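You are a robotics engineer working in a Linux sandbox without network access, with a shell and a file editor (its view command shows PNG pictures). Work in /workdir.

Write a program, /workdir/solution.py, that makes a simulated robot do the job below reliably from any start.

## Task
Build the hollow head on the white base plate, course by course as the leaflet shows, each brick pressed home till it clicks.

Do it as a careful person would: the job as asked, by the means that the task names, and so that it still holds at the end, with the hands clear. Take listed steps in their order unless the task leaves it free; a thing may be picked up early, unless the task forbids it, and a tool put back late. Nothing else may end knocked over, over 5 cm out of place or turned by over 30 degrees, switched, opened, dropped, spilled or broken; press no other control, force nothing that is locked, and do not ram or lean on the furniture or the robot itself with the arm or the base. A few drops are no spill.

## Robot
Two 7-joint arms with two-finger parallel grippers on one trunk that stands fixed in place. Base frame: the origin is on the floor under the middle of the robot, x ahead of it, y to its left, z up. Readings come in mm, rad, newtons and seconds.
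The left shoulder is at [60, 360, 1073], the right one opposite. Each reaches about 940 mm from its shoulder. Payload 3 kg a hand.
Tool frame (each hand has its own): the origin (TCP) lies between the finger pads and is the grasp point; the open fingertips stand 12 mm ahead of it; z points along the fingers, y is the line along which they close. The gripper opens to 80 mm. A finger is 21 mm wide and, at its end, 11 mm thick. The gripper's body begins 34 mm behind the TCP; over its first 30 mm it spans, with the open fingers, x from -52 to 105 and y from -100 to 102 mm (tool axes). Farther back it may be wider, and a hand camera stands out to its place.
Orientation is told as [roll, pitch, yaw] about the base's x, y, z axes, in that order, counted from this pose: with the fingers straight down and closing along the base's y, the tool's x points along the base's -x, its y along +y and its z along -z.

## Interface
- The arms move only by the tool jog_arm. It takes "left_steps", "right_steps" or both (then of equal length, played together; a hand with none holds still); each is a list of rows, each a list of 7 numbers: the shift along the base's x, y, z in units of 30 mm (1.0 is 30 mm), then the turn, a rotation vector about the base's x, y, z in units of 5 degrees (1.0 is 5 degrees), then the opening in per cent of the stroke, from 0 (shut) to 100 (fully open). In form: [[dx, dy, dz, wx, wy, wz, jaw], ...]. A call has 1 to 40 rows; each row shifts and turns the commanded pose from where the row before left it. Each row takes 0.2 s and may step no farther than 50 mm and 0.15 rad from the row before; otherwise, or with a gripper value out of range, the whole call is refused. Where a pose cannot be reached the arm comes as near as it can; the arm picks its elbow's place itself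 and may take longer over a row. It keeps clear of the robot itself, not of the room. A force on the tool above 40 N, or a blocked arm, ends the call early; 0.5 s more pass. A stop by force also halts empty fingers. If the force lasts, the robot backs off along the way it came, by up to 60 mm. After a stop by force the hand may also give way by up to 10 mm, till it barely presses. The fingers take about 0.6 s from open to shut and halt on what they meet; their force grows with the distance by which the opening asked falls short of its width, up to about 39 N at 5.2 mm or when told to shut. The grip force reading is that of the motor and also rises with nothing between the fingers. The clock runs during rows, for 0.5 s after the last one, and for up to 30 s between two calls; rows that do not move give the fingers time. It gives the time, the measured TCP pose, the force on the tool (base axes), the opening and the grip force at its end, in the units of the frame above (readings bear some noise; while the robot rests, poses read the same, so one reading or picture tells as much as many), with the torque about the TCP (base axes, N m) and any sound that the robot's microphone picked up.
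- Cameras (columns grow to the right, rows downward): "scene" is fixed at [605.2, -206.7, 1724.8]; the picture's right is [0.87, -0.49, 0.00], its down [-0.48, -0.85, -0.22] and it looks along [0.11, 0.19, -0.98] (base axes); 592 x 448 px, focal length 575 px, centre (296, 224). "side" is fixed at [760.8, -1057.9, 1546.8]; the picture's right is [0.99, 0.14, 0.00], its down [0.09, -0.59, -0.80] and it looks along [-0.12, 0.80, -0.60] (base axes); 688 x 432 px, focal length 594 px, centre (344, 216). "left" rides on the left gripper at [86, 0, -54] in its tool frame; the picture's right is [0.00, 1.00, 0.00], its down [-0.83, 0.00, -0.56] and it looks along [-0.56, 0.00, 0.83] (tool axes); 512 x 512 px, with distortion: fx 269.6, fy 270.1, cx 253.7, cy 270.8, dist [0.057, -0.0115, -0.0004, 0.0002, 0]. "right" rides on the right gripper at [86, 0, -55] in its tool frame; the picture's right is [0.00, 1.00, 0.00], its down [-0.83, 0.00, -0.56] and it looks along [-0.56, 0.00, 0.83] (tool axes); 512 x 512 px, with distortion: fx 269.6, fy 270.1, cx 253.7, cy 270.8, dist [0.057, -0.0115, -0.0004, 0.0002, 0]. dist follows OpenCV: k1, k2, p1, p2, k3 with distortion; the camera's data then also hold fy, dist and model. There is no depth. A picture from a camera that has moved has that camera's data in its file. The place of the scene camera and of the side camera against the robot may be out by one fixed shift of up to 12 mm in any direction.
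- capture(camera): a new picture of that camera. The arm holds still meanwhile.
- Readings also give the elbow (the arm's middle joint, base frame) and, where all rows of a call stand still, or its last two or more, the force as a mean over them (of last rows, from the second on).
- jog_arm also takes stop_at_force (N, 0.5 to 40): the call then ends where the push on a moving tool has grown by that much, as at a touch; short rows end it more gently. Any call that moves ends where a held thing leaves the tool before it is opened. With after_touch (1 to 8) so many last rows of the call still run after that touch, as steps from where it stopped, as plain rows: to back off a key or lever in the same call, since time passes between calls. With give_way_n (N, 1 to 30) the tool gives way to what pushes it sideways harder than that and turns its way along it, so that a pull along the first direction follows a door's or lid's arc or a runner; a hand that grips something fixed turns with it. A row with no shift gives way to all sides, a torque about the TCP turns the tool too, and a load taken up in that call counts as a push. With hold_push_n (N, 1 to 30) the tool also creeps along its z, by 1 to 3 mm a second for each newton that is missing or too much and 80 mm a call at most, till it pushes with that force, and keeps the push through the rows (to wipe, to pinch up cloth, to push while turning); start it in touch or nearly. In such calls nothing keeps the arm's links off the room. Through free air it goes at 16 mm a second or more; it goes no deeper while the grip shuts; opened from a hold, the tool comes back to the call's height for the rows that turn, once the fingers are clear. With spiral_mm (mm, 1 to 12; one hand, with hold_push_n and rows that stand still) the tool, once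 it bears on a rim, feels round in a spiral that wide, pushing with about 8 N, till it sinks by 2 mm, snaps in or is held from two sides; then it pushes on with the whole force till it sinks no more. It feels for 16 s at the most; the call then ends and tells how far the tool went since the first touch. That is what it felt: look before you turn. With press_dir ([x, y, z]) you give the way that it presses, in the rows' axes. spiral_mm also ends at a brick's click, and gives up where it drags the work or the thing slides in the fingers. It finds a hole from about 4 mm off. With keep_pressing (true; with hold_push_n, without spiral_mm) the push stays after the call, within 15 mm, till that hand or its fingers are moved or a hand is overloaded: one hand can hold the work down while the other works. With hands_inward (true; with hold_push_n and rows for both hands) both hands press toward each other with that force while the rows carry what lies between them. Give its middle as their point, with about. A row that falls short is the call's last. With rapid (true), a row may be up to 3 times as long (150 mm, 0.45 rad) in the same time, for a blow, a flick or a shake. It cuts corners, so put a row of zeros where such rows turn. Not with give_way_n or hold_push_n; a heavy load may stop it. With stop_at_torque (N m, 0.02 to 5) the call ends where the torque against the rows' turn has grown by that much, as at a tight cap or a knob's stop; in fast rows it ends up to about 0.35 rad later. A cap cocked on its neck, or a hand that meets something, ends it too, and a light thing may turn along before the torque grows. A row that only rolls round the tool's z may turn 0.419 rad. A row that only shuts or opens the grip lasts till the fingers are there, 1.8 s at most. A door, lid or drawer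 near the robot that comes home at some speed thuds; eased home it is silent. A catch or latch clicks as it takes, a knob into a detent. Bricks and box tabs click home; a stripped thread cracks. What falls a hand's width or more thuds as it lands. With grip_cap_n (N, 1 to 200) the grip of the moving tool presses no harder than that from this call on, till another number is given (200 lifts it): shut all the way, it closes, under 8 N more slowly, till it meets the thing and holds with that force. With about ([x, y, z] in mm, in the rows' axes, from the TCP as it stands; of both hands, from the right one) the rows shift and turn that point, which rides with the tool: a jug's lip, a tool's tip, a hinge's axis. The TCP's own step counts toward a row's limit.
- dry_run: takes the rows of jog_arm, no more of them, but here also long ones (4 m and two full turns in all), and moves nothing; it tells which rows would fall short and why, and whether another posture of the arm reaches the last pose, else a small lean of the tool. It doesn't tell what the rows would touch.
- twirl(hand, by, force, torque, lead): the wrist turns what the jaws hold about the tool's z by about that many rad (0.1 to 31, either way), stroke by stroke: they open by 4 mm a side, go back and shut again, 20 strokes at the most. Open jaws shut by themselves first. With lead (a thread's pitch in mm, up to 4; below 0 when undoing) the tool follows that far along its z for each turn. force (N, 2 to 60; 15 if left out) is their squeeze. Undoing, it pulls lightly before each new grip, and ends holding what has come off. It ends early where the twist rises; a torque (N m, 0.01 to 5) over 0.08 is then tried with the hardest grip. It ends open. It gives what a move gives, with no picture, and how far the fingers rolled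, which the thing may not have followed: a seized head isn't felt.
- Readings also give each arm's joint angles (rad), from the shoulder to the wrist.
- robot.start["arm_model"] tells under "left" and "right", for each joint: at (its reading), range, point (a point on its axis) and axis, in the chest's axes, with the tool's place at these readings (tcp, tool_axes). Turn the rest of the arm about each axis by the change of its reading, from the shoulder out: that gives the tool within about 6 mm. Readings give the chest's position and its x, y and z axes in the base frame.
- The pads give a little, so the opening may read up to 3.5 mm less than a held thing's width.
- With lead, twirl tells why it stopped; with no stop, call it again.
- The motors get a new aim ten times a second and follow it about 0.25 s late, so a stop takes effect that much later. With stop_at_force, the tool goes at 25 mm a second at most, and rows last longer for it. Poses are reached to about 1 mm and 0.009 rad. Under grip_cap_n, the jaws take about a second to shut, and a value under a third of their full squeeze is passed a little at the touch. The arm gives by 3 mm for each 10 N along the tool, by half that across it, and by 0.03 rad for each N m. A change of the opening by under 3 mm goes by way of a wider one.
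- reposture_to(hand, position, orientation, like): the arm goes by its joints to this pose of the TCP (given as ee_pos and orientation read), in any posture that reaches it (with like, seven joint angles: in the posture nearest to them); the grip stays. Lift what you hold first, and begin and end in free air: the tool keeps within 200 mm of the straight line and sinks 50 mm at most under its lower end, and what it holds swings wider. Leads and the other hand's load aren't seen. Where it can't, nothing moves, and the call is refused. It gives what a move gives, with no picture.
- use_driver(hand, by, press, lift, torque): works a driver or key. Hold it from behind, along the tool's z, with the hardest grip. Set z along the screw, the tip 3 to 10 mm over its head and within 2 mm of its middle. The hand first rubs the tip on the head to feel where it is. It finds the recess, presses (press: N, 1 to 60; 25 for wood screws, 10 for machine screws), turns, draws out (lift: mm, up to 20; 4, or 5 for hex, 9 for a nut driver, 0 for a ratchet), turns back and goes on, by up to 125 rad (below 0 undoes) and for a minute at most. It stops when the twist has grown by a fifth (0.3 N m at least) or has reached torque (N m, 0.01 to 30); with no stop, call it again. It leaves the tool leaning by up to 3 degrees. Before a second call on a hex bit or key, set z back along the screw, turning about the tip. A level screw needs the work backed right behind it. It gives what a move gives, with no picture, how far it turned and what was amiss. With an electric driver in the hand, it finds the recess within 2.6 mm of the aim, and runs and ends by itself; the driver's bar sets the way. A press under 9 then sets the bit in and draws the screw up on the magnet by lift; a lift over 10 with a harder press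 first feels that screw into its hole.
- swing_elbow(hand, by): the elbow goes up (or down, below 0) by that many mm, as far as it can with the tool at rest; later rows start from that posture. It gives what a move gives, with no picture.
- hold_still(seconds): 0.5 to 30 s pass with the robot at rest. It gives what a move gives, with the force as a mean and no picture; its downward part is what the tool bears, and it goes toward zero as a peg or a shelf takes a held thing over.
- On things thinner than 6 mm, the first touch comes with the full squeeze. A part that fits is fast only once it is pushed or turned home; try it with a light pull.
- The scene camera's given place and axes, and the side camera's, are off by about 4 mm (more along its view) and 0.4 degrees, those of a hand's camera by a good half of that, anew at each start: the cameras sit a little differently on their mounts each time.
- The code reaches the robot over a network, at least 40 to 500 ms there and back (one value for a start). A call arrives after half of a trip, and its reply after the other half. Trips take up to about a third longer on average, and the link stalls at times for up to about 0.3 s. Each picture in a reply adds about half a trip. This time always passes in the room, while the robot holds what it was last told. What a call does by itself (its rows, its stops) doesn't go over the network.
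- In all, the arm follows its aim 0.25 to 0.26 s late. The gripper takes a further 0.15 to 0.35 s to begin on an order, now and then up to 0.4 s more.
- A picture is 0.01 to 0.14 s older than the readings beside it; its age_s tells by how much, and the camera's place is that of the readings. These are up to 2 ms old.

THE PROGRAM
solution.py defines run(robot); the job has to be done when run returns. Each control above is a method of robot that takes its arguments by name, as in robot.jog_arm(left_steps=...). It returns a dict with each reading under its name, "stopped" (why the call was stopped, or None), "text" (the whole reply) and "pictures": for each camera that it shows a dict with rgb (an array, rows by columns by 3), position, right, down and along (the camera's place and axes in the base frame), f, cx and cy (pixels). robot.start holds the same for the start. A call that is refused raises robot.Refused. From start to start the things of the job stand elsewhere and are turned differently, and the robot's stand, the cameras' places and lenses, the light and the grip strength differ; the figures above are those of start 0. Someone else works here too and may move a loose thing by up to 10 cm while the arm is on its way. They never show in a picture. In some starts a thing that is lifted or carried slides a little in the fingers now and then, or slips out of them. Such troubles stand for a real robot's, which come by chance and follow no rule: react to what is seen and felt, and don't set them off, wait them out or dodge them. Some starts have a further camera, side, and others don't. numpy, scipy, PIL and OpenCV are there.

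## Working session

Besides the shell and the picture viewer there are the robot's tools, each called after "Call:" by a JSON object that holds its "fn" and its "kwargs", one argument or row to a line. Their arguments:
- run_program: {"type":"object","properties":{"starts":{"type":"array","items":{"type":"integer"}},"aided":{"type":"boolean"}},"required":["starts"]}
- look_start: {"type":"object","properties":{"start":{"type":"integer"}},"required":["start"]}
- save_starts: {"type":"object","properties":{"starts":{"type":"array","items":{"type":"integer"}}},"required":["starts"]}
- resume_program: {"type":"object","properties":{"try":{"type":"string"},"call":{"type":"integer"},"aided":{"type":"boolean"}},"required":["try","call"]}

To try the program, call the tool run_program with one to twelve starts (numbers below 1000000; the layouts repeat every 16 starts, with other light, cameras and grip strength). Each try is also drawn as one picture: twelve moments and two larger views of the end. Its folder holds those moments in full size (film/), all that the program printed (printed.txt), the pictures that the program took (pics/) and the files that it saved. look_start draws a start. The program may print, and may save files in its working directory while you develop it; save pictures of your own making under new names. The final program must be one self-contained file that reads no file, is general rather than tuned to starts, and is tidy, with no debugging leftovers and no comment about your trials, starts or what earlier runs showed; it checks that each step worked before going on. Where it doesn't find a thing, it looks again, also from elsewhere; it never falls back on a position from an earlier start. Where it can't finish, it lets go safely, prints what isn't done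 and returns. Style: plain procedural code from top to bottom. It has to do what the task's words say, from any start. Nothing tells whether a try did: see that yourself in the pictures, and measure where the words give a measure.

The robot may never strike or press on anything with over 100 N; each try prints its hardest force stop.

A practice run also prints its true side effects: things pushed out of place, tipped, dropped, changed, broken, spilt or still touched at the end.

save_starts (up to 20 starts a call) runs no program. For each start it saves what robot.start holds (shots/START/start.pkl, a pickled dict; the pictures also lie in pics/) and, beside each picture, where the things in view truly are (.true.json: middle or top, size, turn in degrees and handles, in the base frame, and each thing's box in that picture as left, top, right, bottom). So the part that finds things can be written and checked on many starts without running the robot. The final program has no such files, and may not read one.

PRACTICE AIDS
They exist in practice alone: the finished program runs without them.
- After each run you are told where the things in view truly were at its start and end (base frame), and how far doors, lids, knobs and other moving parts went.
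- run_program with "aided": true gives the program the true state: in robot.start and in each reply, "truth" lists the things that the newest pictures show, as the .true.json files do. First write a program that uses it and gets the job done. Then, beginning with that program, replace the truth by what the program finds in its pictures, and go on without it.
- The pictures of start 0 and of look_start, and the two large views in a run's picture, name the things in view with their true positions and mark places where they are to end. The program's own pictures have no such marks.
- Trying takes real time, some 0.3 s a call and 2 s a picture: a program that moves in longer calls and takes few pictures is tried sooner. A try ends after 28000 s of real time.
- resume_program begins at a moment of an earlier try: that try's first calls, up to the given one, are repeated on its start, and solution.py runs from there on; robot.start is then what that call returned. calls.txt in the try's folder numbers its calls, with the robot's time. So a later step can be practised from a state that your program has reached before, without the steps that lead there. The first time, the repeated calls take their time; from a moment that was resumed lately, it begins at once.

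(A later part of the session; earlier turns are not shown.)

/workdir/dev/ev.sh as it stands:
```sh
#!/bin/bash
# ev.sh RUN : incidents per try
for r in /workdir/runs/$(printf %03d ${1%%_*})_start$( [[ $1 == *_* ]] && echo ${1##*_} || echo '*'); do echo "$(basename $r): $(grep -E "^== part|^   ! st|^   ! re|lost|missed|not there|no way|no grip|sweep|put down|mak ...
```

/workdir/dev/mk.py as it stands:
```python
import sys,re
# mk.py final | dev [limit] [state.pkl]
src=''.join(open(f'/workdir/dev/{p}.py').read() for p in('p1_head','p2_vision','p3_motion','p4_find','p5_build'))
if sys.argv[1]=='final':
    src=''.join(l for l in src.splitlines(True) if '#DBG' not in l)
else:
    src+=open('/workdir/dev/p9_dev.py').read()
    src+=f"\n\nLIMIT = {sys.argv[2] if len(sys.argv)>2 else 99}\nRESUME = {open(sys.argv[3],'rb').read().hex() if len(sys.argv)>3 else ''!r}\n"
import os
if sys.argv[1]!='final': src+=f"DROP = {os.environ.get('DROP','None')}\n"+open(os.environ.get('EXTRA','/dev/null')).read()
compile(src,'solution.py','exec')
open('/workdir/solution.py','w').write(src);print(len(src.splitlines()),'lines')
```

Call:
{"fn": "run_program", "kwargs": {
  "starts": [200,201,202,203,204,205,206,207,208,209,210,211]
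}}

```text
start 200: the program ran to its end; ended at 920 s after 574 calls; force stops 0; side effects: none; picture: runs/034_start200/film.png
truly, at the start (base frame, mm): white base plate middle [654.0, -65.0, 742.0], turned -54.0 degrees; black two-by-four brick middle [746.0, -252.0, 746.0], turned 140.0 degrees; yellow two-by-four brick middle [503.0, 127.0, 746.0], turned 83.0 degrees; black two-by-four brick middle [730.0, -208.0, 746.0], turned 51.0 degrees; black two-by-four brick middle [804.0, -265.0, 746.0], turned 170.0 degrees; black two-by-six brick middle [568.0, 148.0, 746.0], turned 28.0 degrees; black two-by-six brick middle [727.0, -139.0, 746.0], turned 68.0 degrees; black two-by-six brick middle [554.0, 241.0, 746.0], turned -57.0 degrees; black two-by-six brick middle [674.0, -232.0, 746.0], turned -177.0 degrees; black two-by-four brick middle [816.0, -177.0, 746.0], turned 130.0 degrees; black two-by-four brick middle [501.0, -24.0, 746.0], turned -29.0 degrees; black two-by-four brick middle [585.0, 77.0, 746.0], turned -171.0 degrees; yellow two-by-two brick middle [525.0, 80.0, 746.0], turned -44.0 degrees; black two-by-two brick middle [507.0, 202.0, 746.0], turned -82.0 degrees; yellow two-by-two brick middle [785.0, -113.0, 746.0], turned -38.0 degrees; black two-by-four brick middle [525.0, 12.0, 746.0], turned -45.0 degrees
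truly, at the end (base frame, mm): white base plate middle [660.0, -60.0, 742.0], turned -53.0 degrees; black two-by-four brick middle [646.0, -41.0, 768.0], turned -143.0 degrees; yellow two-by-four brick middle [641.0, -74.0, 749.0], turned -53.0 degrees; black two-by-four brick middle [675.0, -79.0, 749.0], turned 37.0 degrees; black two-by-four brick middle [675.0, -79.0, 768.0], turned -143.0 degrees; black two-by-six brick middle [668.0, -84.0, 758.0], turned 37.0 degrees; black two-by-six brick middle [636.0, -68.0, 758.0], turned -53.0 degrees; black two-by-six brick middle [652.0, -36.0, 758.0], turned -143.0 degrees; black two-by-six brick middle [684.0, -52.0, 758.0], turned 127.0 degrees; black two-by-four brick middle [679.0, -45.0, 768.0], turned 127.0 degrees; black two-by-four brick middle [646.0, -41.0, 749.0], turned 37.0 degrees; black two-by-four brick middle [679.0, -45.0, 778.0], turned 127.0 degrees; yellow two-by-two brick middle [651.0, -87.0, 768.0], turned -53.0 degrees; black two-by-two brick middle [641.0, -74.0, 768.0], turned -143.0 degrees; yellow two-by-two brick middle [632.0, -62.0, 768.0], turned -53.0 degrees; black two-by-four brick middle [679.0, -45.0, 749.0], turned -53.0 degrees
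18 of 18 bricks are pressed home.

start 201: the program ran to its end; ended at 926 s after 581 calls; force stops 0; side effects: none; picture: runs/034_start201/film.png
truly, at the start (base frame, mm): white base plate middle [659.0, 127.0, 742.0], turned -47.0 degrees; black two-by-four brick middle [747.0, -21.0, 746.0], turned 150.0 degrees; yellow two-by-four brick middle [559.0, 362.0, 746.0], turned 161.0 degrees; black two-by-four brick middle [841.0, -94.0, 746.0], turned -170.0 degrees; black two-by-four brick middle [802.0, -54.0, 746.0], turned 27.0 degrees; black two-by-six brick middle [613.0, 318.0, 746.0], turned -162.0 degrees; black two-by-six brick middle [722.0, 56.0, 746.0], turned -93.0 degrees; black two-by-six brick middle [517.0, 419.0, 746.0], turned -174.0 degrees; black two-by-six brick middle [660.0, 5.0, 746.0], turned -49.0 degrees; black two-by-four brick middle [795.0, 130.0, 746.0], turned -140.0 degrees; black two-by-four brick middle [599.0, 45.0, 746.0], turned 152.0 degrees; black two-by-four brick middle [551.0, 167.0, 746.0], turned -74.0 degrees; yellow two-by-two brick middle [458.0, 204.0, 746.0], turned -119.0 degrees; black two-by-two brick middle [551.0, 301.0, 746.0], turned -149.0 degrees; yellow two-by-two brick middle [761.0, 197.0, 746.0], turned 66.0 degrees; black two-by-four brick middle [508.0, 226.0, 746.0], turned 62.0 degrees
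truly, at the end (base frame, mm): white base plate middle [653.0, 127.0, 742.0], turned -44.0 degrees; black two-by-four brick middle [670.0, 145.0, 768.0], turned 136.0 degrees; yellow two-by-four brick middle [637.0, 110.0, 749.0], turned 136.0 degrees; black two-by-four brick middle [670.0, 145.0, 778.0], turned 136.0 degrees; black two-by-four brick middle [637.0, 110.0, 778.0], turned -44.0 degrees; black two-by-six brick middle [641.0, 150.0, 758.0], turned -134.0 degrees; black two-by-six brick middle [631.0, 115.0, 758.0], turned -44.0 degrees; black two-by-six brick middle [665.0, 105.0, 758.0], turned -134.0 degrees; black two-by-six brick middle [675.0, 139.0, 758.0], turned -44.0 degrees; black two-by-four brick middle [670.0, 111.0, 749.0], turned -134.0 degrees; black two-by-four brick middle [670.0, 145.0, 749.0], turned 136.0 degrees; black two-by-four brick middle [636.0, 144.0, 749.0], turned 46.0 degrees; yellow two-by-two brick middle [625.0, 121.0, 768.0], turned -44.0 degrees; black two-by-two brick middle [637.0, 110.0, 768.0], turned 136.0 degrees; yellow two-by-two brick middle [648.0, 99.0, 768.0], turned 136.0 degrees; black two-by-four brick middle [636.0, 144.0, 768.0], turned 46.0 degrees
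18 of 18 bricks are pressed home.

start 202: the program ran to its end; ended at 891 s after 524 calls; force stops 0; side effects: none; picture: runs/034_start202/film.png
truly, at the start (base frame, mm): white base plate middle [591.0, -85.0, 742.0], turned -66.0 degrees; black two-by-four brick middle [785.0, -89.0, 746.0], turned 100.0 degrees; yellow two-by-four brick middle [347.0, 102.0, 746.0], turned -78.0 degrees; black two-by-four brick middle [693.0, -262.0, 746.0], turned -144.0 degrees; black two-by-four brick middle [734.0, -220.0, 746.0], turned -38.0 degrees; black two-by-six brick middle [559.0, 118.0, 746.0], turned -33.0 degrees; black two-by-six brick middle [690.0, -173.0, 746.0], turned -48.0 degrees; black two-by-six brick middle [512.0, 185.0, 746.0], turned 51.0 degrees; black two-by-six brick middle [649.0, -234.0, 746.0], turned 28.0 degrees; black two-by-four brick middle [772.0, -13.0, 746.0], turned 109.0 degrees; black two-by-four brick middle [494.0, 2.0, 746.0], turned 148.0 degrees; black two-by-four brick middle [514.0, 61.0, 746.0], turned -18.0 degrees; yellow two-by-two brick middle [421.0, 4.0, 746.0], turned 13.0 degrees; black two-by-two brick middle [438.0, 195.0, 746.0], turned -135.0 degrees; yellow two-by-two brick middle [727.0, -144.0, 746.0], turned -127.0 degrees; black two-by-four brick middle [463.0, 129.0, 746.0], turned -32.0 degrees
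truly, at the end (base frame, mm): white base plate middle [584.0, -92.0, 742.0], turned -65.0 degrees; black two-by-four brick middle [594.0, -114.0, 749.0], turned 25.0 degrees; yellow two-by-four brick middle [562.0, -102.0, 749.0], turned -65.0 degrees; black two-by-four brick middle [574.0, -70.0, 768.0], turned -155.0 degrees; black two-by-four brick middle [606.0, -82.0, 768.0], turned 115.0 degrees; black two-by-six brick middle [581.0, -67.0, 758.0], turned 25.0 degrees; black two-by-six brick middle [559.0, -95.0, 758.0], turned 115.0 degrees; black two-by-six brick middle [587.0, -117.0, 758.0], turned 25.0 degrees; black two-by-six brick middle [609.0, -89.0, 758.0], turned 115.0 degrees; black two-by-four brick middle [606.0, -82.0, 778.0], turned 115.0 degrees; black two-by-four brick middle [606.0, -82.0, 749.0], turned -65.0 degrees; black two-by-four brick middle [574.0, -70.0, 749.0], turned 25.0 degrees; yellow two-by-two brick middle [569.0, -117.0, 768.0], turned 25.0 degrees; black two-by-two brick middle [562.0, -102.0, 768.0], turned -65.0 degrees; yellow two-by-two brick middle [556.0, -88.0, 768.0], turned -155.0 degrees; black two-by-four brick middle [562.0, -102.0, 778.0], turned 115.0 degrees
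18 of 18 bricks are pressed home.

start 203: the program ran to its end; ended at 986 s after 588 calls; force stops 0; side effects: none; picture: runs/034_start203/film.png
truly, at the start (base frame, mm): white base plate middle [602.0, 28.0, 742.0], turned 165.0 degrees; black two-by-four brick middle [661.0, -249.0, 746.0], turned -30.0 degrees; yellow two-by-four brick middle [360.0, 275.0, 746.0], turned -50.0 degrees; black two-by-four brick middle [704.0, -202.0, 746.0], turned -53.0 degrees; black two-by-four brick middle [727.0, -27.0, 746.0], turned 120.0 degrees; black two-by-six brick middle [521.0, 186.0, 746.0], turned 107.0 degrees; black two-by-six brick middle [649.0, -98.0, 746.0], turned -41.0 degrees; black two-by-six brick middle [454.0, 330.0, 746.0], turned 169.0 degrees; black two-by-six brick middle [585.0, -166.0, 746.0], turned -31.0 degrees; black two-by-four brick middle [766.0, -81.0, 746.0], turned 46.0 degrees; black two-by-four brick middle [407.0, 9.0, 746.0], turned -178.0 degrees; black two-by-four brick middle [468.0, 219.0, 746.0], turned -53.0 degrees; yellow two-by-two brick middle [404.0, 72.0, 746.0], turned 109.0 degrees; black two-by-two brick middle [423.0, 196.0, 746.0], turned 26.0 degrees; yellow two-by-two brick middle [614.0, -123.0, 746.0], turned -138.0 degrees; black two-by-four brick middle [327.0, 113.0, 746.0], turned 27.0 degrees
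truly, at the end (base frame, mm): white base plate middle [597.0, 32.0, 742.0], turned 166.0 degrees; black two-by-four brick middle [591.0, 9.0, 778.0], turned -14.0 degrees; yellow two-by-four brick middle [591.0, 9.0, 749.0], turned -14.0 degrees; black two-by-four brick middle [620.0, 26.0, 768.0], turned -104.0 degrees; black two-by-four brick middle [603.0, 55.0, 749.0], turned 166.0 degrees; black two-by-six brick middle [611.0, 53.0, 758.0], turned 166.0 degrees; black two-by-six brick middle [583.0, 11.0, 758.0], turned -14.0 degrees; black two-by-six brick middle [618.0, 18.0, 758.0], turned 76.0 degrees; black two-by-six brick middle [576.0, 46.0, 758.0], turned -104.0 degrees; black two-by-four brick middle [574.0, 38.0, 768.0], turned -104.0 degrees; black two-by-four brick middle [574.0, 38.0, 749.0], turned 76.0 degrees; black two-by-four brick middle [620.0, 26.0, 749.0], turned -104.0 degrees; yellow two-by-two brick middle [607.0, 5.0, 768.0], turned 76.0 degrees; black two-by-two brick middle [591.0, 9.0, 768.0], turned 76.0 degrees; yellow two-by-two brick middle [576.0, 13.0, 768.0], turned 166.0 degrees; black two-by-four brick middle [603.0, 55.0, 768.0], turned -14.0 degrees
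18 of 18 bricks are pressed home.

start 204: the program ran to its end; ended at 1128 s after 581 calls; force stops 0; side effects: none; picture: runs/034_start204/film.png
truly, at the start (base frame, mm): white base plate middle [599.0, 47.0, 742.0], turned -22.0 degrees; black two-by-four brick middle [675.0, -21.0, 746.0], turned 141.0 degrees; yellow two-by-four brick middle [485.0, 236.0, 746.0], turned 121.0 degrees; black two-by-four brick middle [715.0, -152.0, 746.0], turned -147.0 degrees; black two-by-four brick middle [808.0, -82.0, 746.0], turned 116.0 degrees; black two-by-six brick middle [592.0, 346.0, 746.0], turned -99.0 degrees; black two-by-six brick middle [719.0, 5.0, 746.0], turned -165.0 degrees; black two-by-six brick middle [593.0, 425.0, 746.0], turned -36.0 degrees; black two-by-six brick middle [674.0, -115.0, 746.0], turned 139.0 degrees; black two-by-four brick middle [771.0, 56.0, 746.0], turned 103.0 degrees; black two-by-four brick middle [624.0, 215.0, 746.0], turned 0.0 degrees; black two-by-four brick middle [540.0, 294.0, 746.0], turned 110.0 degrees; yellow two-by-two brick middle [476.0, 175.0, 746.0], turned 73.0 degrees; black two-by-two brick middle [450.0, 359.0, 746.0], turned 69.0 degrees; yellow two-by-two brick middle [667.0, 147.0, 746.0], turned -131.0 degrees; black two-by-four brick middle [545.0, 205.0, 746.0], turned -18.0 degrees
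truly, at the end (base frame, mm): white base plate middle [595.0, 49.0, 742.0], turned -25.0 degrees; black two-by-four brick middle [605.0, 71.0, 749.0], turned 155.0 degrees; yellow two-by-four brick middle [584.0, 27.0, 749.0], turned 155.0 degrees; black two-by-four brick middle [584.0, 27.0, 778.0], turned 155.0 degrees; black two-by-four brick middle [605.0, 71.0, 778.0], turned 155.0 degrees; black two-by-six brick middle [576.0, 66.0, 758.0], turned -115.0 degrees; black two-by-six brick middle [577.0, 31.0, 758.0], turned 155.0 degrees; black two-by-six brick middle [613.0, 31.0, 758.0], turned -115.0 degrees; black two-by-six brick middle [612.0, 67.0, 758.0], turned 155.0 degrees; black two-by-four brick middle [616.0, 39.0, 768.0], turned 65.0 degrees; black two-by-four brick middle [616.0, 39.0, 749.0], turned -115.0 degrees; black two-by-four brick middle [573.0, 59.0, 768.0], turned 65.0 degrees; yellow two-by-two brick middle [599.0, 20.0, 768.0], turned -25.0 degrees; black two-by-two brick middle [584.0, 27.0, 768.0], turned 65.0 degrees; yellow two-by-two brick middle [570.0, 34.0, 768.0], turned 155.0 degrees; black two-by-four brick middle [573.0, 59.0, 749.0], turned -115.0 degrees
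18 of 18 bricks are pressed home.

start 205: the program ran to its end; ended at 1430 s after 697 calls; force stops 0; side effects: none; picture: runs/034_start205/film.png
truly, at the start (base frame, mm): white base plate middle [336.0, -324.0, 742.0], turned 135.0 degrees; black two-by-four brick middle [433.0, -635.0, 746.0], turned -172.0 degrees; yellow two-by-four brick middle [475.0, -113.0, 746.0], turned -11.0 degrees; black two-by-four brick middle [352.0, -564.0, 746.0], turned -46.0 degrees; black two-by-four brick middle [438.0, -572.0, 746.0], turned -40.0 degrees; black two-by-six brick middle [576.0, -191.0, 746.0], turned -30.0 degrees; black two-by-six brick middle [470.0, -392.0, 746.0], turned -77.0 degrees; black two-by-six brick middle [525.0, -84.0, 746.0], turned 113.0 degrees; black two-by-six brick middle [393.0, -507.0, 746.0], turned -51.0 degrees; black two-by-four brick middle [463.0, -527.0, 746.0], turned -171.0 degrees; black two-by-four brick middle [398.0, -197.0, 746.0], turned -66.0 degrees; black two-by-four brick middle [501.0, -172.0, 746.0], turned -79.0 degrees; yellow two-by-two brick middle [295.0, -176.0, 746.0], turned -85.0 degrees; black two-by-two brick middle [351.0, -59.0, 746.0], turned -67.0 degrees; yellow two-by-two brick middle [341.0, -471.0, 746.0], turned 73.0 degrees; black two-by-four brick middle [404.0, -111.0, 746.0], turned -88.0 degrees
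truly, at the end (base frame, mm): white base plate middle [358.0, -310.0, 742.0], turned 134.0 degrees; black two-by-four brick middle [375.0, -293.0, 778.0], turned -46.0 degrees; yellow two-by-four brick middle [341.0, -327.0, 749.0], turned -46.0 degrees; black two-by-four brick middle [375.0, -327.0, 768.0], turned -136.0 degrees; black two-by-four brick middle [341.0, -327.0, 778.0], turned -46.0 degrees; black two-by-six brick middle [369.0, -333.0, 758.0], turned -136.0 degrees; black two-by-six brick middle [381.0, -299.0, 758.0], turned -46.0 degrees; black two-by-six brick middle [335.0, -321.0, 758.0], turned 134.0 degrees; black two-by-six brick middle [347.0, -287.0, 758.0], turned -136.0 degrees; black two-by-four brick middle [341.0, -293.0, 768.0], turned -136.0 degrees; black two-by-four brick middle [375.0, -293.0, 749.0], turned -46.0 degrees; black two-by-four brick middle [375.0, -293.0, 768.0], turned -46.0 degrees; yellow two-by-two brick middle [330.0, -315.0, 768.0], turned -136.0 degrees; black two-by-two brick middle [341.0, -327.0, 768.0], turned -46.0 degrees; yellow two-by-two brick middle [352.0, -338.0, 768.0], turned 44.0 degrees; black two-by-four brick middle [341.0, -293.0, 749.0], turned -136.0 degrees
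18 of 18 bricks are pressed home.

start 206: the program ran to its end; ended at 861 s after 535 calls; force stops 0; side effects: none; picture: runs/034_start206/film.png
truly, at the start (base frame, mm): white base plate middle [561.0, -38.0, 742.0], turned -38.0 degrees; black two-by-four brick middle [652.0, -130.0, 746.0], turned -137.0 degrees; yellow two-by-four brick middle [457.0, 219.0, 746.0], turned -65.0 degrees; black two-by-four brick middle [694.0, -159.0, 746.0], turned -171.0 degrees; black two-by-four brick middle [802.0, -132.0, 746.0], turned -36.0 degrees; black two-by-six brick middle [502.0, 248.0, 746.0], turned -41.0 degrees; black two-by-six brick middle [707.0, -32.0, 746.0], turned -19.0 degrees; black two-by-six brick middle [376.0, 229.0, 746.0], turned 44.0 degrees; black two-by-six brick middle [589.0, -154.0, 746.0], turned -128.0 degrees; black two-by-four brick middle [752.0, -161.0, 746.0], turned -121.0 degrees; black two-by-four brick middle [565.0, 77.0, 746.0], turned -39.0 degrees; black two-by-four brick middle [590.0, 153.0, 746.0], turned -72.0 degrees; yellow two-by-two brick middle [440.0, 157.0, 746.0], turned 127.0 degrees; black two-by-two brick middle [386.0, 189.0, 746.0], turned 2.0 degrees; yellow two-by-two brick middle [681.0, 28.0, 746.0], turned -2.0 degrees; black two-by-four brick middle [450.0, 104.0, 746.0], turned -52.0 degrees
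truly, at the end (base frame, mm): white base plate middle [558.0, -37.0, 742.0], turned -41.0 degrees; black two-by-four brick middle [540.0, -21.0, 749.0], turned -131.0 degrees; yellow two-by-four brick middle [542.0, -55.0, 749.0], turned 139.0 degrees; black two-by-four brick middle [574.0, -18.0, 768.0], turned 139.0 degrees; black two-by-four brick middle [542.0, -55.0, 778.0], turned -41.0 degrees; black two-by-six brick middle [571.0, -58.0, 758.0], turned -131.0 degrees; black two-by-six brick middle [580.0, -24.0, 758.0], turned -41.0 degrees; black two-by-six brick middle [545.0, -15.0, 758.0], turned 49.0 degrees; black two-by-six brick middle [536.0, -49.0, 758.0], turned 139.0 degrees; black two-by-four brick middle [540.0, -21.0, 768.0], turned -131.0 degrees; black two-by-four brick middle [574.0, -18.0, 749.0], turned -41.0 degrees; black two-by-four brick middle [574.0, -18.0, 778.0], turned 139.0 degrees; yellow two-by-two brick middle [530.0, -44.0, 768.0], turned 139.0 degrees; black two-by-two brick middle [542.0, -55.0, 768.0], turned -131.0 degrees; yellow two-by-two brick middle [554.0, -65.0, 768.0], turned 49.0 degrees; black two-by-four brick middle [576.0, -52.0, 749.0], turned -131.0 degrees
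18 of 18 bricks are pressed home.

start 207: the program ran to its end; ended at 1184 s after 629 calls; force stops 0; side effects: none; picture: runs/034_start207/film.png
truly, at the start (base frame, mm): white base plate middle [570.0, 83.0, 742.0], turned 36.0 degrees; black two-by-four brick middle [716.0, -119.0, 746.0], turned 122.0 degrees; yellow two-by-four brick middle [509.0, 387.0, 746.0], turned -55.0 degrees; black two-by-four brick middle [794.0, -141.0, 746.0], turned -166.0 degrees; black two-by-four brick middle [868.0, 32.0, 746.0], turned -109.0 degrees; black two-by-six brick middle [631.0, 257.0, 746.0], turned -4.0 degrees; black two-by-six brick middle [684.0, 130.0, 746.0], turned 48.0 degrees; black two-by-six brick middle [555.0, 346.0, 746.0], turned 32.0 degrees; black two-by-six brick middle [662.0, -52.0, 746.0], turned 120.0 degrees; black two-by-four brick middle [779.0, -33.0, 746.0], turned 90.0 degrees; black two-by-four brick middle [571.0, 230.0, 746.0], turned -12.0 degrees; black two-by-four brick middle [496.0, 242.0, 746.0], turned -16.0 degrees; yellow two-by-two brick middle [446.0, 218.0, 746.0], turned -114.0 degrees; black two-by-two brick middle [456.0, 342.0, 746.0], turned 10.0 degrees; yellow two-by-two brick middle [631.0, 14.0, 746.0], turned 93.0 degrees; black two-by-four brick middle [493.0, 142.0, 746.0], turned -40.0 degrees
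truly, at the end (base frame, mm): white base plate middle [574.0, 81.0, 742.0], turned 36.0 degrees; black two-by-four brick middle [594.0, 95.0, 768.0], turned 126.0 degrees; yellow two-by-four brick middle [589.0, 61.0, 749.0], turned 36.0 degrees; black two-by-four brick middle [560.0, 100.0, 778.0], turned -144.0 degrees; black two-by-four brick middle [589.0, 61.0, 778.0], turned 36.0 degrees; black two-by-six brick middle [550.0, 73.0, 758.0], turned -54.0 degrees; black two-by-six brick middle [582.0, 56.0, 758.0], turned 36.0 degrees; black two-by-six brick middle [599.0, 88.0, 758.0], turned -54.0 degrees; black two-by-six brick middle [567.0, 105.0, 758.0], turned -144.0 degrees; black two-by-four brick middle [555.0, 67.0, 768.0], turned 126.0 degrees; black two-by-four brick middle [555.0, 67.0, 749.0], turned -54.0 degrees; black two-by-four brick middle [594.0, 95.0, 749.0], turned -54.0 degrees; yellow two-by-two brick middle [601.0, 71.0, 768.0], turned -144.0 degrees; black two-by-two brick middle [589.0, 61.0, 768.0], turned 36.0 degrees; yellow two-by-two brick middle [576.0, 52.0, 768.0], turned 36.0 degrees; black two-by-four brick middle [560.0, 100.0, 749.0], turned 36.0 degrees
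18 of 18 bricks are pressed home.

start 208: the program ran to its end; ended at 1055 s after 680 calls; force stops 1, the hardest at 40 N; side effects: none; picture: runs/034_start208/film.png
truly, at the start (base frame, mm): white base plate middle [637.0, -100.0, 742.0], turned -43.0 degrees; black two-by-four brick middle [749.0, -267.0, 746.0], turned 108.0 degrees; yellow two-by-four brick middle [574.0, 106.0, 746.0], turned -97.0 degrees; black two-by-four brick middle [802.0, -309.0, 746.0], turned 10.0 degrees; black two-by-four brick middle [843.0, -155.0, 746.0], turned -121.0 degrees; black two-by-six brick middle [621.0, 29.0, 746.0], turned 50.0 degrees; black two-by-six brick middle [751.0, -168.0, 746.0], turned 50.0 degrees; black two-by-six brick middle [565.0, 179.0, 746.0], turned -21.0 degrees; black two-by-six brick middle [701.0, -219.0, 746.0], turned -48.0 degrees; black two-by-four brick middle [759.0, -70.0, 746.0], turned 102.0 degrees; black two-by-four brick middle [539.0, -11.0, 746.0], turned -159.0 degrees; black two-by-four brick middle [502.0, 87.0, 746.0], turned -3.0 degrees; yellow two-by-two brick middle [481.0, -37.0, 746.0], turned -175.0 degrees; black two-by-two brick middle [417.0, 108.0, 746.0], turned 137.0 degrees; yellow two-by-two brick middle [703.0, 6.0, 746.0], turned 82.0 degrees; black two-by-four brick middle [483.0, 38.0, 746.0], turned -59.0 degrees
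truly, at the end (base frame, mm): white base plate middle [627.0, -101.0, 742.0], turned -41.0 degrees; black two-by-four brick middle [609.0, -85.0, 768.0], turned -131.0 degrees; yellow two-by-four brick middle [612.0, -119.0, 749.0], turned 139.0 degrees; black two-by-four brick middle [612.0, -119.0, 778.0], turned -41.0 degrees; black two-by-four brick middle [643.0, -83.0, 778.0], turned 139.0 degrees; black two-by-six brick middle [606.0, -114.0, 758.0], turned -41.0 degrees; black two-by-six brick middle [649.0, -89.0, 758.0], turned -41.0 degrees; black two-by-six brick middle [640.0, -123.0, 758.0], turned 49.0 degrees; black two-by-six brick middle [615.0, -80.0, 758.0], turned 49.0 degrees; black two-by-four brick middle [643.0, -83.0, 749.0], turned -41.0 degrees; black two-by-four brick middle [609.0, -86.0, 749.0], turned -131.0 degrees; black two-by-four brick middle [645.0, -117.0, 768.0], turned 49.0 degrees; yellow two-by-two brick middle [624.0, -130.0, 768.0], turned -132.0 degrees; black two-by-two brick middle [612.0, -119.0, 768.0], turned 49.0 degrees; yellow two-by-two brick middle [600.0, -109.0, 768.0], turned 139.0 degrees; black two-by-four brick middle [643.0, -83.0, 768.0], turned 139.0 degrees
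18 of 18 bricks are pressed home.

start 209: the program ran to its end; ended at 1023 s after 675 calls; force stops 0; side effects: none; picture: runs/034_start209/film.png
truly, at the start (base frame, mm): white base plate middle [624.0, -20.0, 742.0], turned -94.0 degrees; black two-by-four brick middle [633.0, -123.0, 746.0], turned 144.0 degrees; yellow two-by-four brick middle [673.0, 248.0, 746.0], turned 109.0 degrees; black two-by-four brick middle [556.0, -195.0, 746.0], turned -41.0 degrees; black two-by-four brick middle [759.0, -246.0, 746.0], turned 17.0 degrees; black two-by-six brick middle [740.0, 67.0, 746.0], turned 102.0 degrees; black two-by-six brick middle [724.0, -7.0, 746.0], turned -24.0 degrees; black two-by-six brick middle [808.0, 275.0, 746.0], turned -172.0 degrees; black two-by-six brick middle [560.0, -111.0, 746.0], turned 157.0 degrees; black two-by-four brick middle [810.0, -64.0, 746.0], turned 116.0 degrees; black two-by-four brick middle [648.0, 140.0, 746.0], turned -119.0 degrees; black two-by-four brick middle [758.0, 156.0, 746.0], turned -179.0 degrees; yellow two-by-two brick middle [562.0, 151.0, 746.0], turned -134.0 degrees; black two-by-two brick middle [591.0, 269.0, 746.0], turned -89.0 degrees; yellow two-by-two brick middle [690.0, -177.0, 746.0], turned -163.0 degrees; black two-by-four brick middle [579.0, 212.0, 746.0], turned 21.0 degrees
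truly, at the end (base frame, mm): white base plate middle [627.0, -16.0, 742.0], turned -94.0 degrees; black two-by-four brick middle [629.0, 8.0, 768.0], turned 176.0 degrees; yellow two-by-four brick middle [603.0, -14.0, 749.0], turned 86.0 degrees; black two-by-four brick middle [629.0, 8.0, 749.0], turned -4.0 degrees; black two-by-four brick middle [651.0, -18.0, 768.0], turned 85.0 degrees; black two-by-six brick middle [637.0, 7.0, 758.0], turned -5.0 degrees; black two-by-six brick middle [604.0, -6.0, 758.0], turned 86.0 degrees; black two-by-six brick middle [617.0, -40.0, 758.0], turned 176.0 degrees; black two-by-six brick middle [650.0, -26.0, 758.0], turned -95.0 degrees; black two-by-four brick middle [625.0, -40.0, 768.0], turned 176.0 degrees; black two-by-four brick middle [651.0, -18.0, 749.0], turned -95.0 degrees; black two-by-four brick middle [603.0, -14.0, 778.0], turned -94.0 degrees; yellow two-by-two brick middle [602.0, -30.0, 768.0], turned 176.0 degrees; black two-by-two brick middle [603.0, -14.0, 768.0], turned -94.0 degrees; yellow two-by-two brick middle [604.0, 1.0, 768.0], turned 176.0 degrees; black two-by-four brick middle [625.0, -40.0, 749.0], turned -4.0 degrees
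18 of 18 bricks are pressed home.

start 210: the program ran to its end; ended at 1165 s after 579 calls; force stops 0; side effects: none; picture: runs/034_start210/film.png
truly, at the start (base frame, mm): white base plate middle [676.0, 111.0, 742.0], turned -44.0 degrees; black two-by-four brick middle [853.0, -32.0, 746.0], turned 103.0 degrees; yellow two-by-four brick middle [587.0, 403.0, 746.0], turned 112.0 degrees; black two-by-four brick middle [778.0, -110.0, 746.0], turned 27.0 degrees; black two-by-four brick middle [866.0, -205.0, 746.0], turned 31.0 degrees; black two-by-six brick middle [609.0, 307.0, 746.0], turned 60.0 degrees; black two-by-six brick middle [749.0, 13.0, 746.0], turned -137.0 degrees; black two-by-six brick middle [668.0, 351.0, 746.0], turned 160.0 degrees; black two-by-six brick middle [654.0, 16.0, 746.0], turned -48.0 degrees; black two-by-four brick middle [871.0, 79.0, 746.0], turned 14.0 degrees; black two-by-four brick middle [650.0, 213.0, 746.0], turned -139.0 degrees; black two-by-four brick middle [547.0, 259.0, 746.0], turned -71.0 degrees; yellow two-by-two brick middle [459.0, 164.0, 746.0], turned -28.0 degrees; black two-by-two brick middle [403.0, 249.0, 746.0], turned 164.0 degrees; yellow two-by-two brick middle [763.0, -40.0, 746.0], turned 29.0 degrees; black two-by-four brick middle [538.0, 178.0, 746.0], turned 66.0 degrees
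truly, at the end (base frame, mm): white base plate middle [677.0, 107.0, 742.0], turned -44.0 degrees; black two-by-four brick middle [694.0, 91.0, 768.0], turned -134.0 degrees; yellow two-by-four brick middle [660.0, 90.0, 749.0], turned 136.0 degrees; black two-by-four brick middle [660.0, 90.0, 778.0], turned -44.0 degrees; black two-by-four brick middle [693.0, 124.0, 778.0], turned -44.0 degrees; black two-by-six brick middle [665.0, 129.0, 758.0], turned 46.0 degrees; black two-by-six brick middle [699.0, 119.0, 758.0], turned 136.0 degrees; black two-by-six brick middle [688.0, 85.0, 758.0], turned -134.0 degrees; black two-by-six brick middle [654.0, 95.0, 758.0], turned -44.0 degrees; black two-by-four brick middle [659.0, 124.0, 768.0], turned 46.0 degrees; black two-by-four brick middle [693.0, 125.0, 749.0], turned 136.0 degrees; black two-by-four brick middle [694.0, 91.0, 749.0], turned 46.0 degrees; yellow two-by-two brick middle [648.0, 101.0, 768.0], turned 46.0 degrees; black two-by-two brick middle [660.0, 90.0, 768.0], turned 136.0 degrees; yellow two-by-two brick middle [672.0, 79.0, 768.0], turned 136.0 degrees; black two-by-four brick middle [659.0, 124.0, 749.0], turned -134.0 degrees
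18 of 18 bricks are pressed home.

start 211: the program ran to its end; ended at 816 s after 527 calls; force stops 1, the hardest at 40 N; side effects: none; picture: runs/034_start211/film.png
truly, at the start (base frame, mm): white base plate middle [541.0, -14.0, 742.0], turned -56.0 degrees; black two-by-four brick middle [735.0, -182.0, 746.0], turned 99.0 degrees; yellow two-by-four brick middle [389.0, 277.0, 746.0], turned 29.0 degrees; black two-by-four brick middle [644.0, -226.0, 746.0], turned 127.0 degrees; black two-by-four brick middle [829.0, -73.0, 746.0], turned -95.0 degrees; black two-by-six brick middle [621.0, 207.0, 746.0], turned 162.0 degrees; black two-by-six brick middle [610.0, -163.0, 746.0], turned -46.0 degrees; black two-by-six brick middle [481.0, 283.0, 746.0], turned 164.0 degrees; black two-by-six brick middle [638.0, -115.0, 746.0], turned 80.0 degrees; black two-by-four brick middle [744.0, -22.0, 746.0], turned 89.0 degrees; black two-by-four brick middle [583.0, 91.0, 746.0], turned 173.0 degrees; black two-by-four brick middle [532.0, 221.0, 746.0], turned -60.0 degrees; yellow two-by-two brick middle [348.0, 113.0, 746.0], turned 55.0 degrees; black two-by-two brick middle [288.0, 205.0, 746.0], turned -107.0 degrees; yellow two-by-two brick middle [664.0, -48.0, 746.0], turned 110.0 degrees; black two-by-four brick middle [403.0, 74.0, 746.0], turned -70.0 degrees
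truly, at the end (base frame, mm): white base plate middle [533.0, -14.0, 742.0], turned -53.0 degrees; black two-by-four brick middle [547.0, -33.0, 768.0], turned 37.0 degrees; yellow two-by-four brick middle [513.0, -28.0, 749.0], turned 127.0 degrees; black two-by-four brick middle [518.0, 5.0, 768.0], turned -143.0 degrees; black two-by-four brick middle [552.0, 0.0, 778.0], turned -54.0 degrees; black two-by-six brick middle [540.0, -38.0, 758.0], turned -143.0 degrees; black two-by-six brick middle [557.0, -6.0, 758.0], turned 127.0 degrees; black two-by-six brick middle [525.0, 10.0, 758.0], turned -143.0 degrees; black two-by-six brick middle [509.0, -22.0, 758.0], turned 126.0 degrees; black two-by-four brick middle [547.0, -33.0, 749.0], turned 37.0 degrees; black two-by-four brick middle [552.0, 0.0, 749.0], turned -53.0 degrees; black two-by-four brick middle [552.0, 0.0, 768.0], turned -54.0 degrees; yellow two-by-two brick middle [523.0, -41.0, 768.0], turned 36.0 degrees; black two-by-two brick middle [513.0, -28.0, 768.0], turned -54.0 degrees; yellow two-by-two brick middle [504.0, -15.0, 768.0], turned 127.0 degrees; black two-by-four brick middle [518.0, 5.0, 749.0], turned -143.0 degrees
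18 of 18 bricks are pressed home.
```

```bash
cd /workdir/dev; mkdir -p old/r34; cp p*.py old/r34/; ./ev.sh 34; ls ../runs/034_start208/film
```

```text
034_start200: [7] put [15] put [17] 18 of 18 bricks are pressed home. 
034_start201: [12] put [14] put [15] put [17] 18 of 18 bricks are pressed home. 
034_start202: [0] U gone gone gone gone [15] put [17] put 18 of 18 bricks are pressed home. 
034_start203: [0] gone gone gone gone [9] put [10] put [14] put [15] gone gone gone gone gone put [17] 18 of 18 bricks are pressed home. 
034_start204: [0]   missed 0.0 [7] put [10] put [14] put [15] put [17] gone put gone 18 of 18 bricks are pressed home. 
034_start205: U [0]   make room [33.  0.  0.] left 0 U [2]   missed 0.0 [5] put U [6] put U [7] put [8] put [9] put U [10] put touch U [12] put U [14] put U [15] put U [17] 18 of 18 bricks are pressed home. 
034_start206: [6]   missed 0.0 [12] put [15] put [17] 18 of 18 bricks are pressed home. 
034_start207: [7] SLIP lost touch put [9] put [10] put [14] put [15] put [17] 18 of 18 bricks are pressed home. 
034_start208: [4] F40c [7] SLIP lost put [13] touch [14] SLIP lost put [15] put [17] put 18 of 18 bricks are pressed home. 
034_start209: [0] put [1] gone gone gone gone [6] put [7] put [9] put [10] put [13] put [14] put [15] put [17] 18 of 18 bricks are pressed home. 
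034_start210: [0]   sweep [9] put [10] put [12] put [14] put [15] put [17] 18 of 18 bricks are pressed home. 
034_start211: [0] U [7] put [10] F40c [15] put [17] 18 of 18 bricks are pressed home. 
00_0s.png
01_29s.png
02_78s.png
03_116s.png
04_167s.png
05_235s.png
06_369s.png
07_508s.png
08_628s.png
09_735s.png
10_909s.png
11_1055s.png
```

View /workdir/runs/034_start208/film.png

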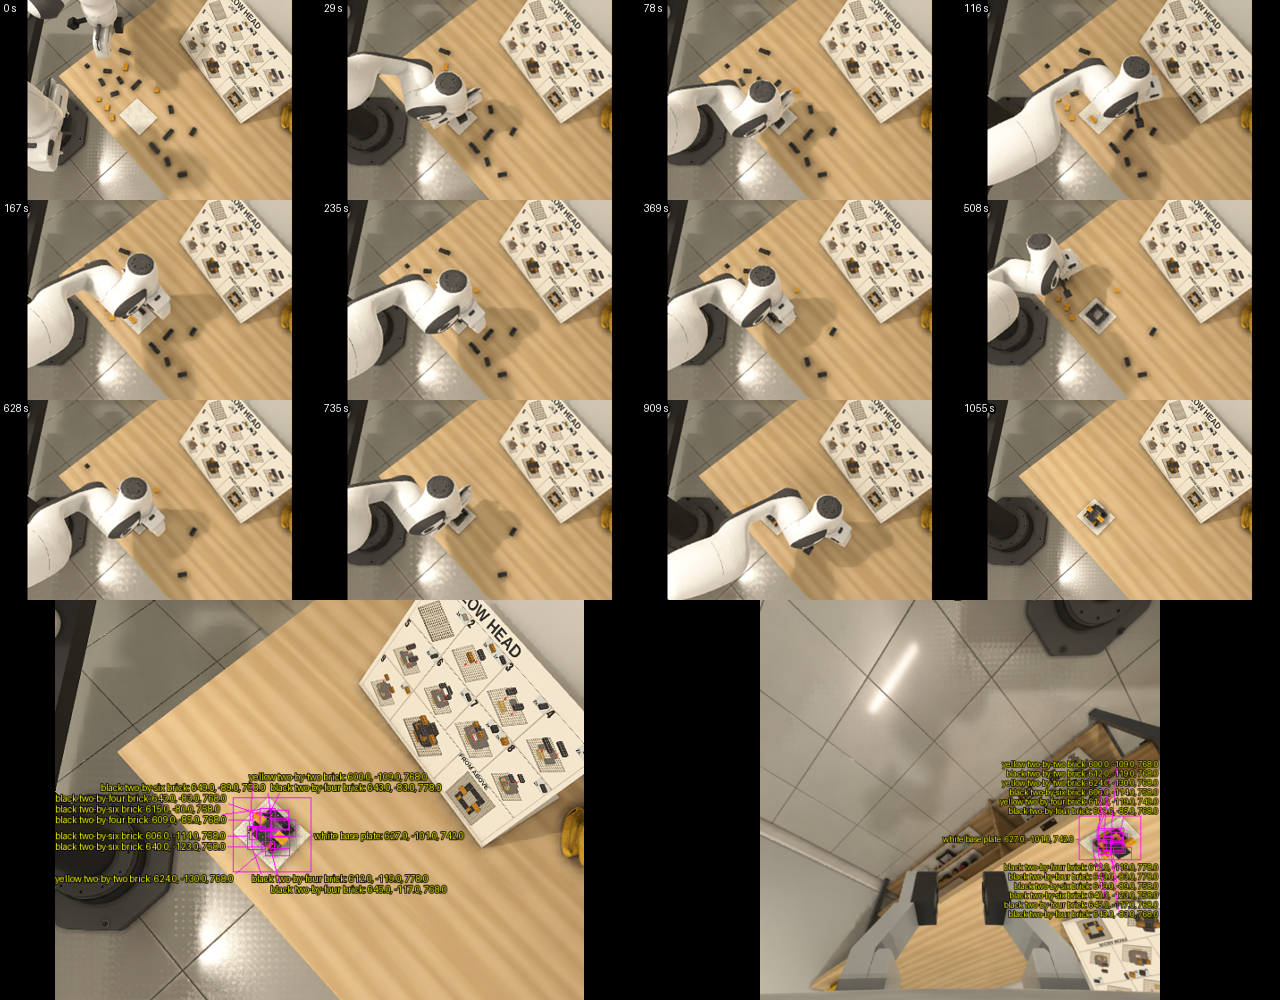

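```bash
cd /workdir/dev; python3 mk.py final; grep -nE "DBG|pickle|open\(|truth|re\.find|print\(" ../solution.py; cp ../solution.py old/final_a.py
```

```text
1611 lines
1601:        print(f"Stopped: {trouble}.")
1608:        print(f"While clearing away: {trouble}.")
1610:        print(f"Not done: step {part.step}, {part.colour} 2 x {part.length} brick.")
1611:    print(f"{len(job.built)} of {len(PLAN)} bricks are pressed home.")
```

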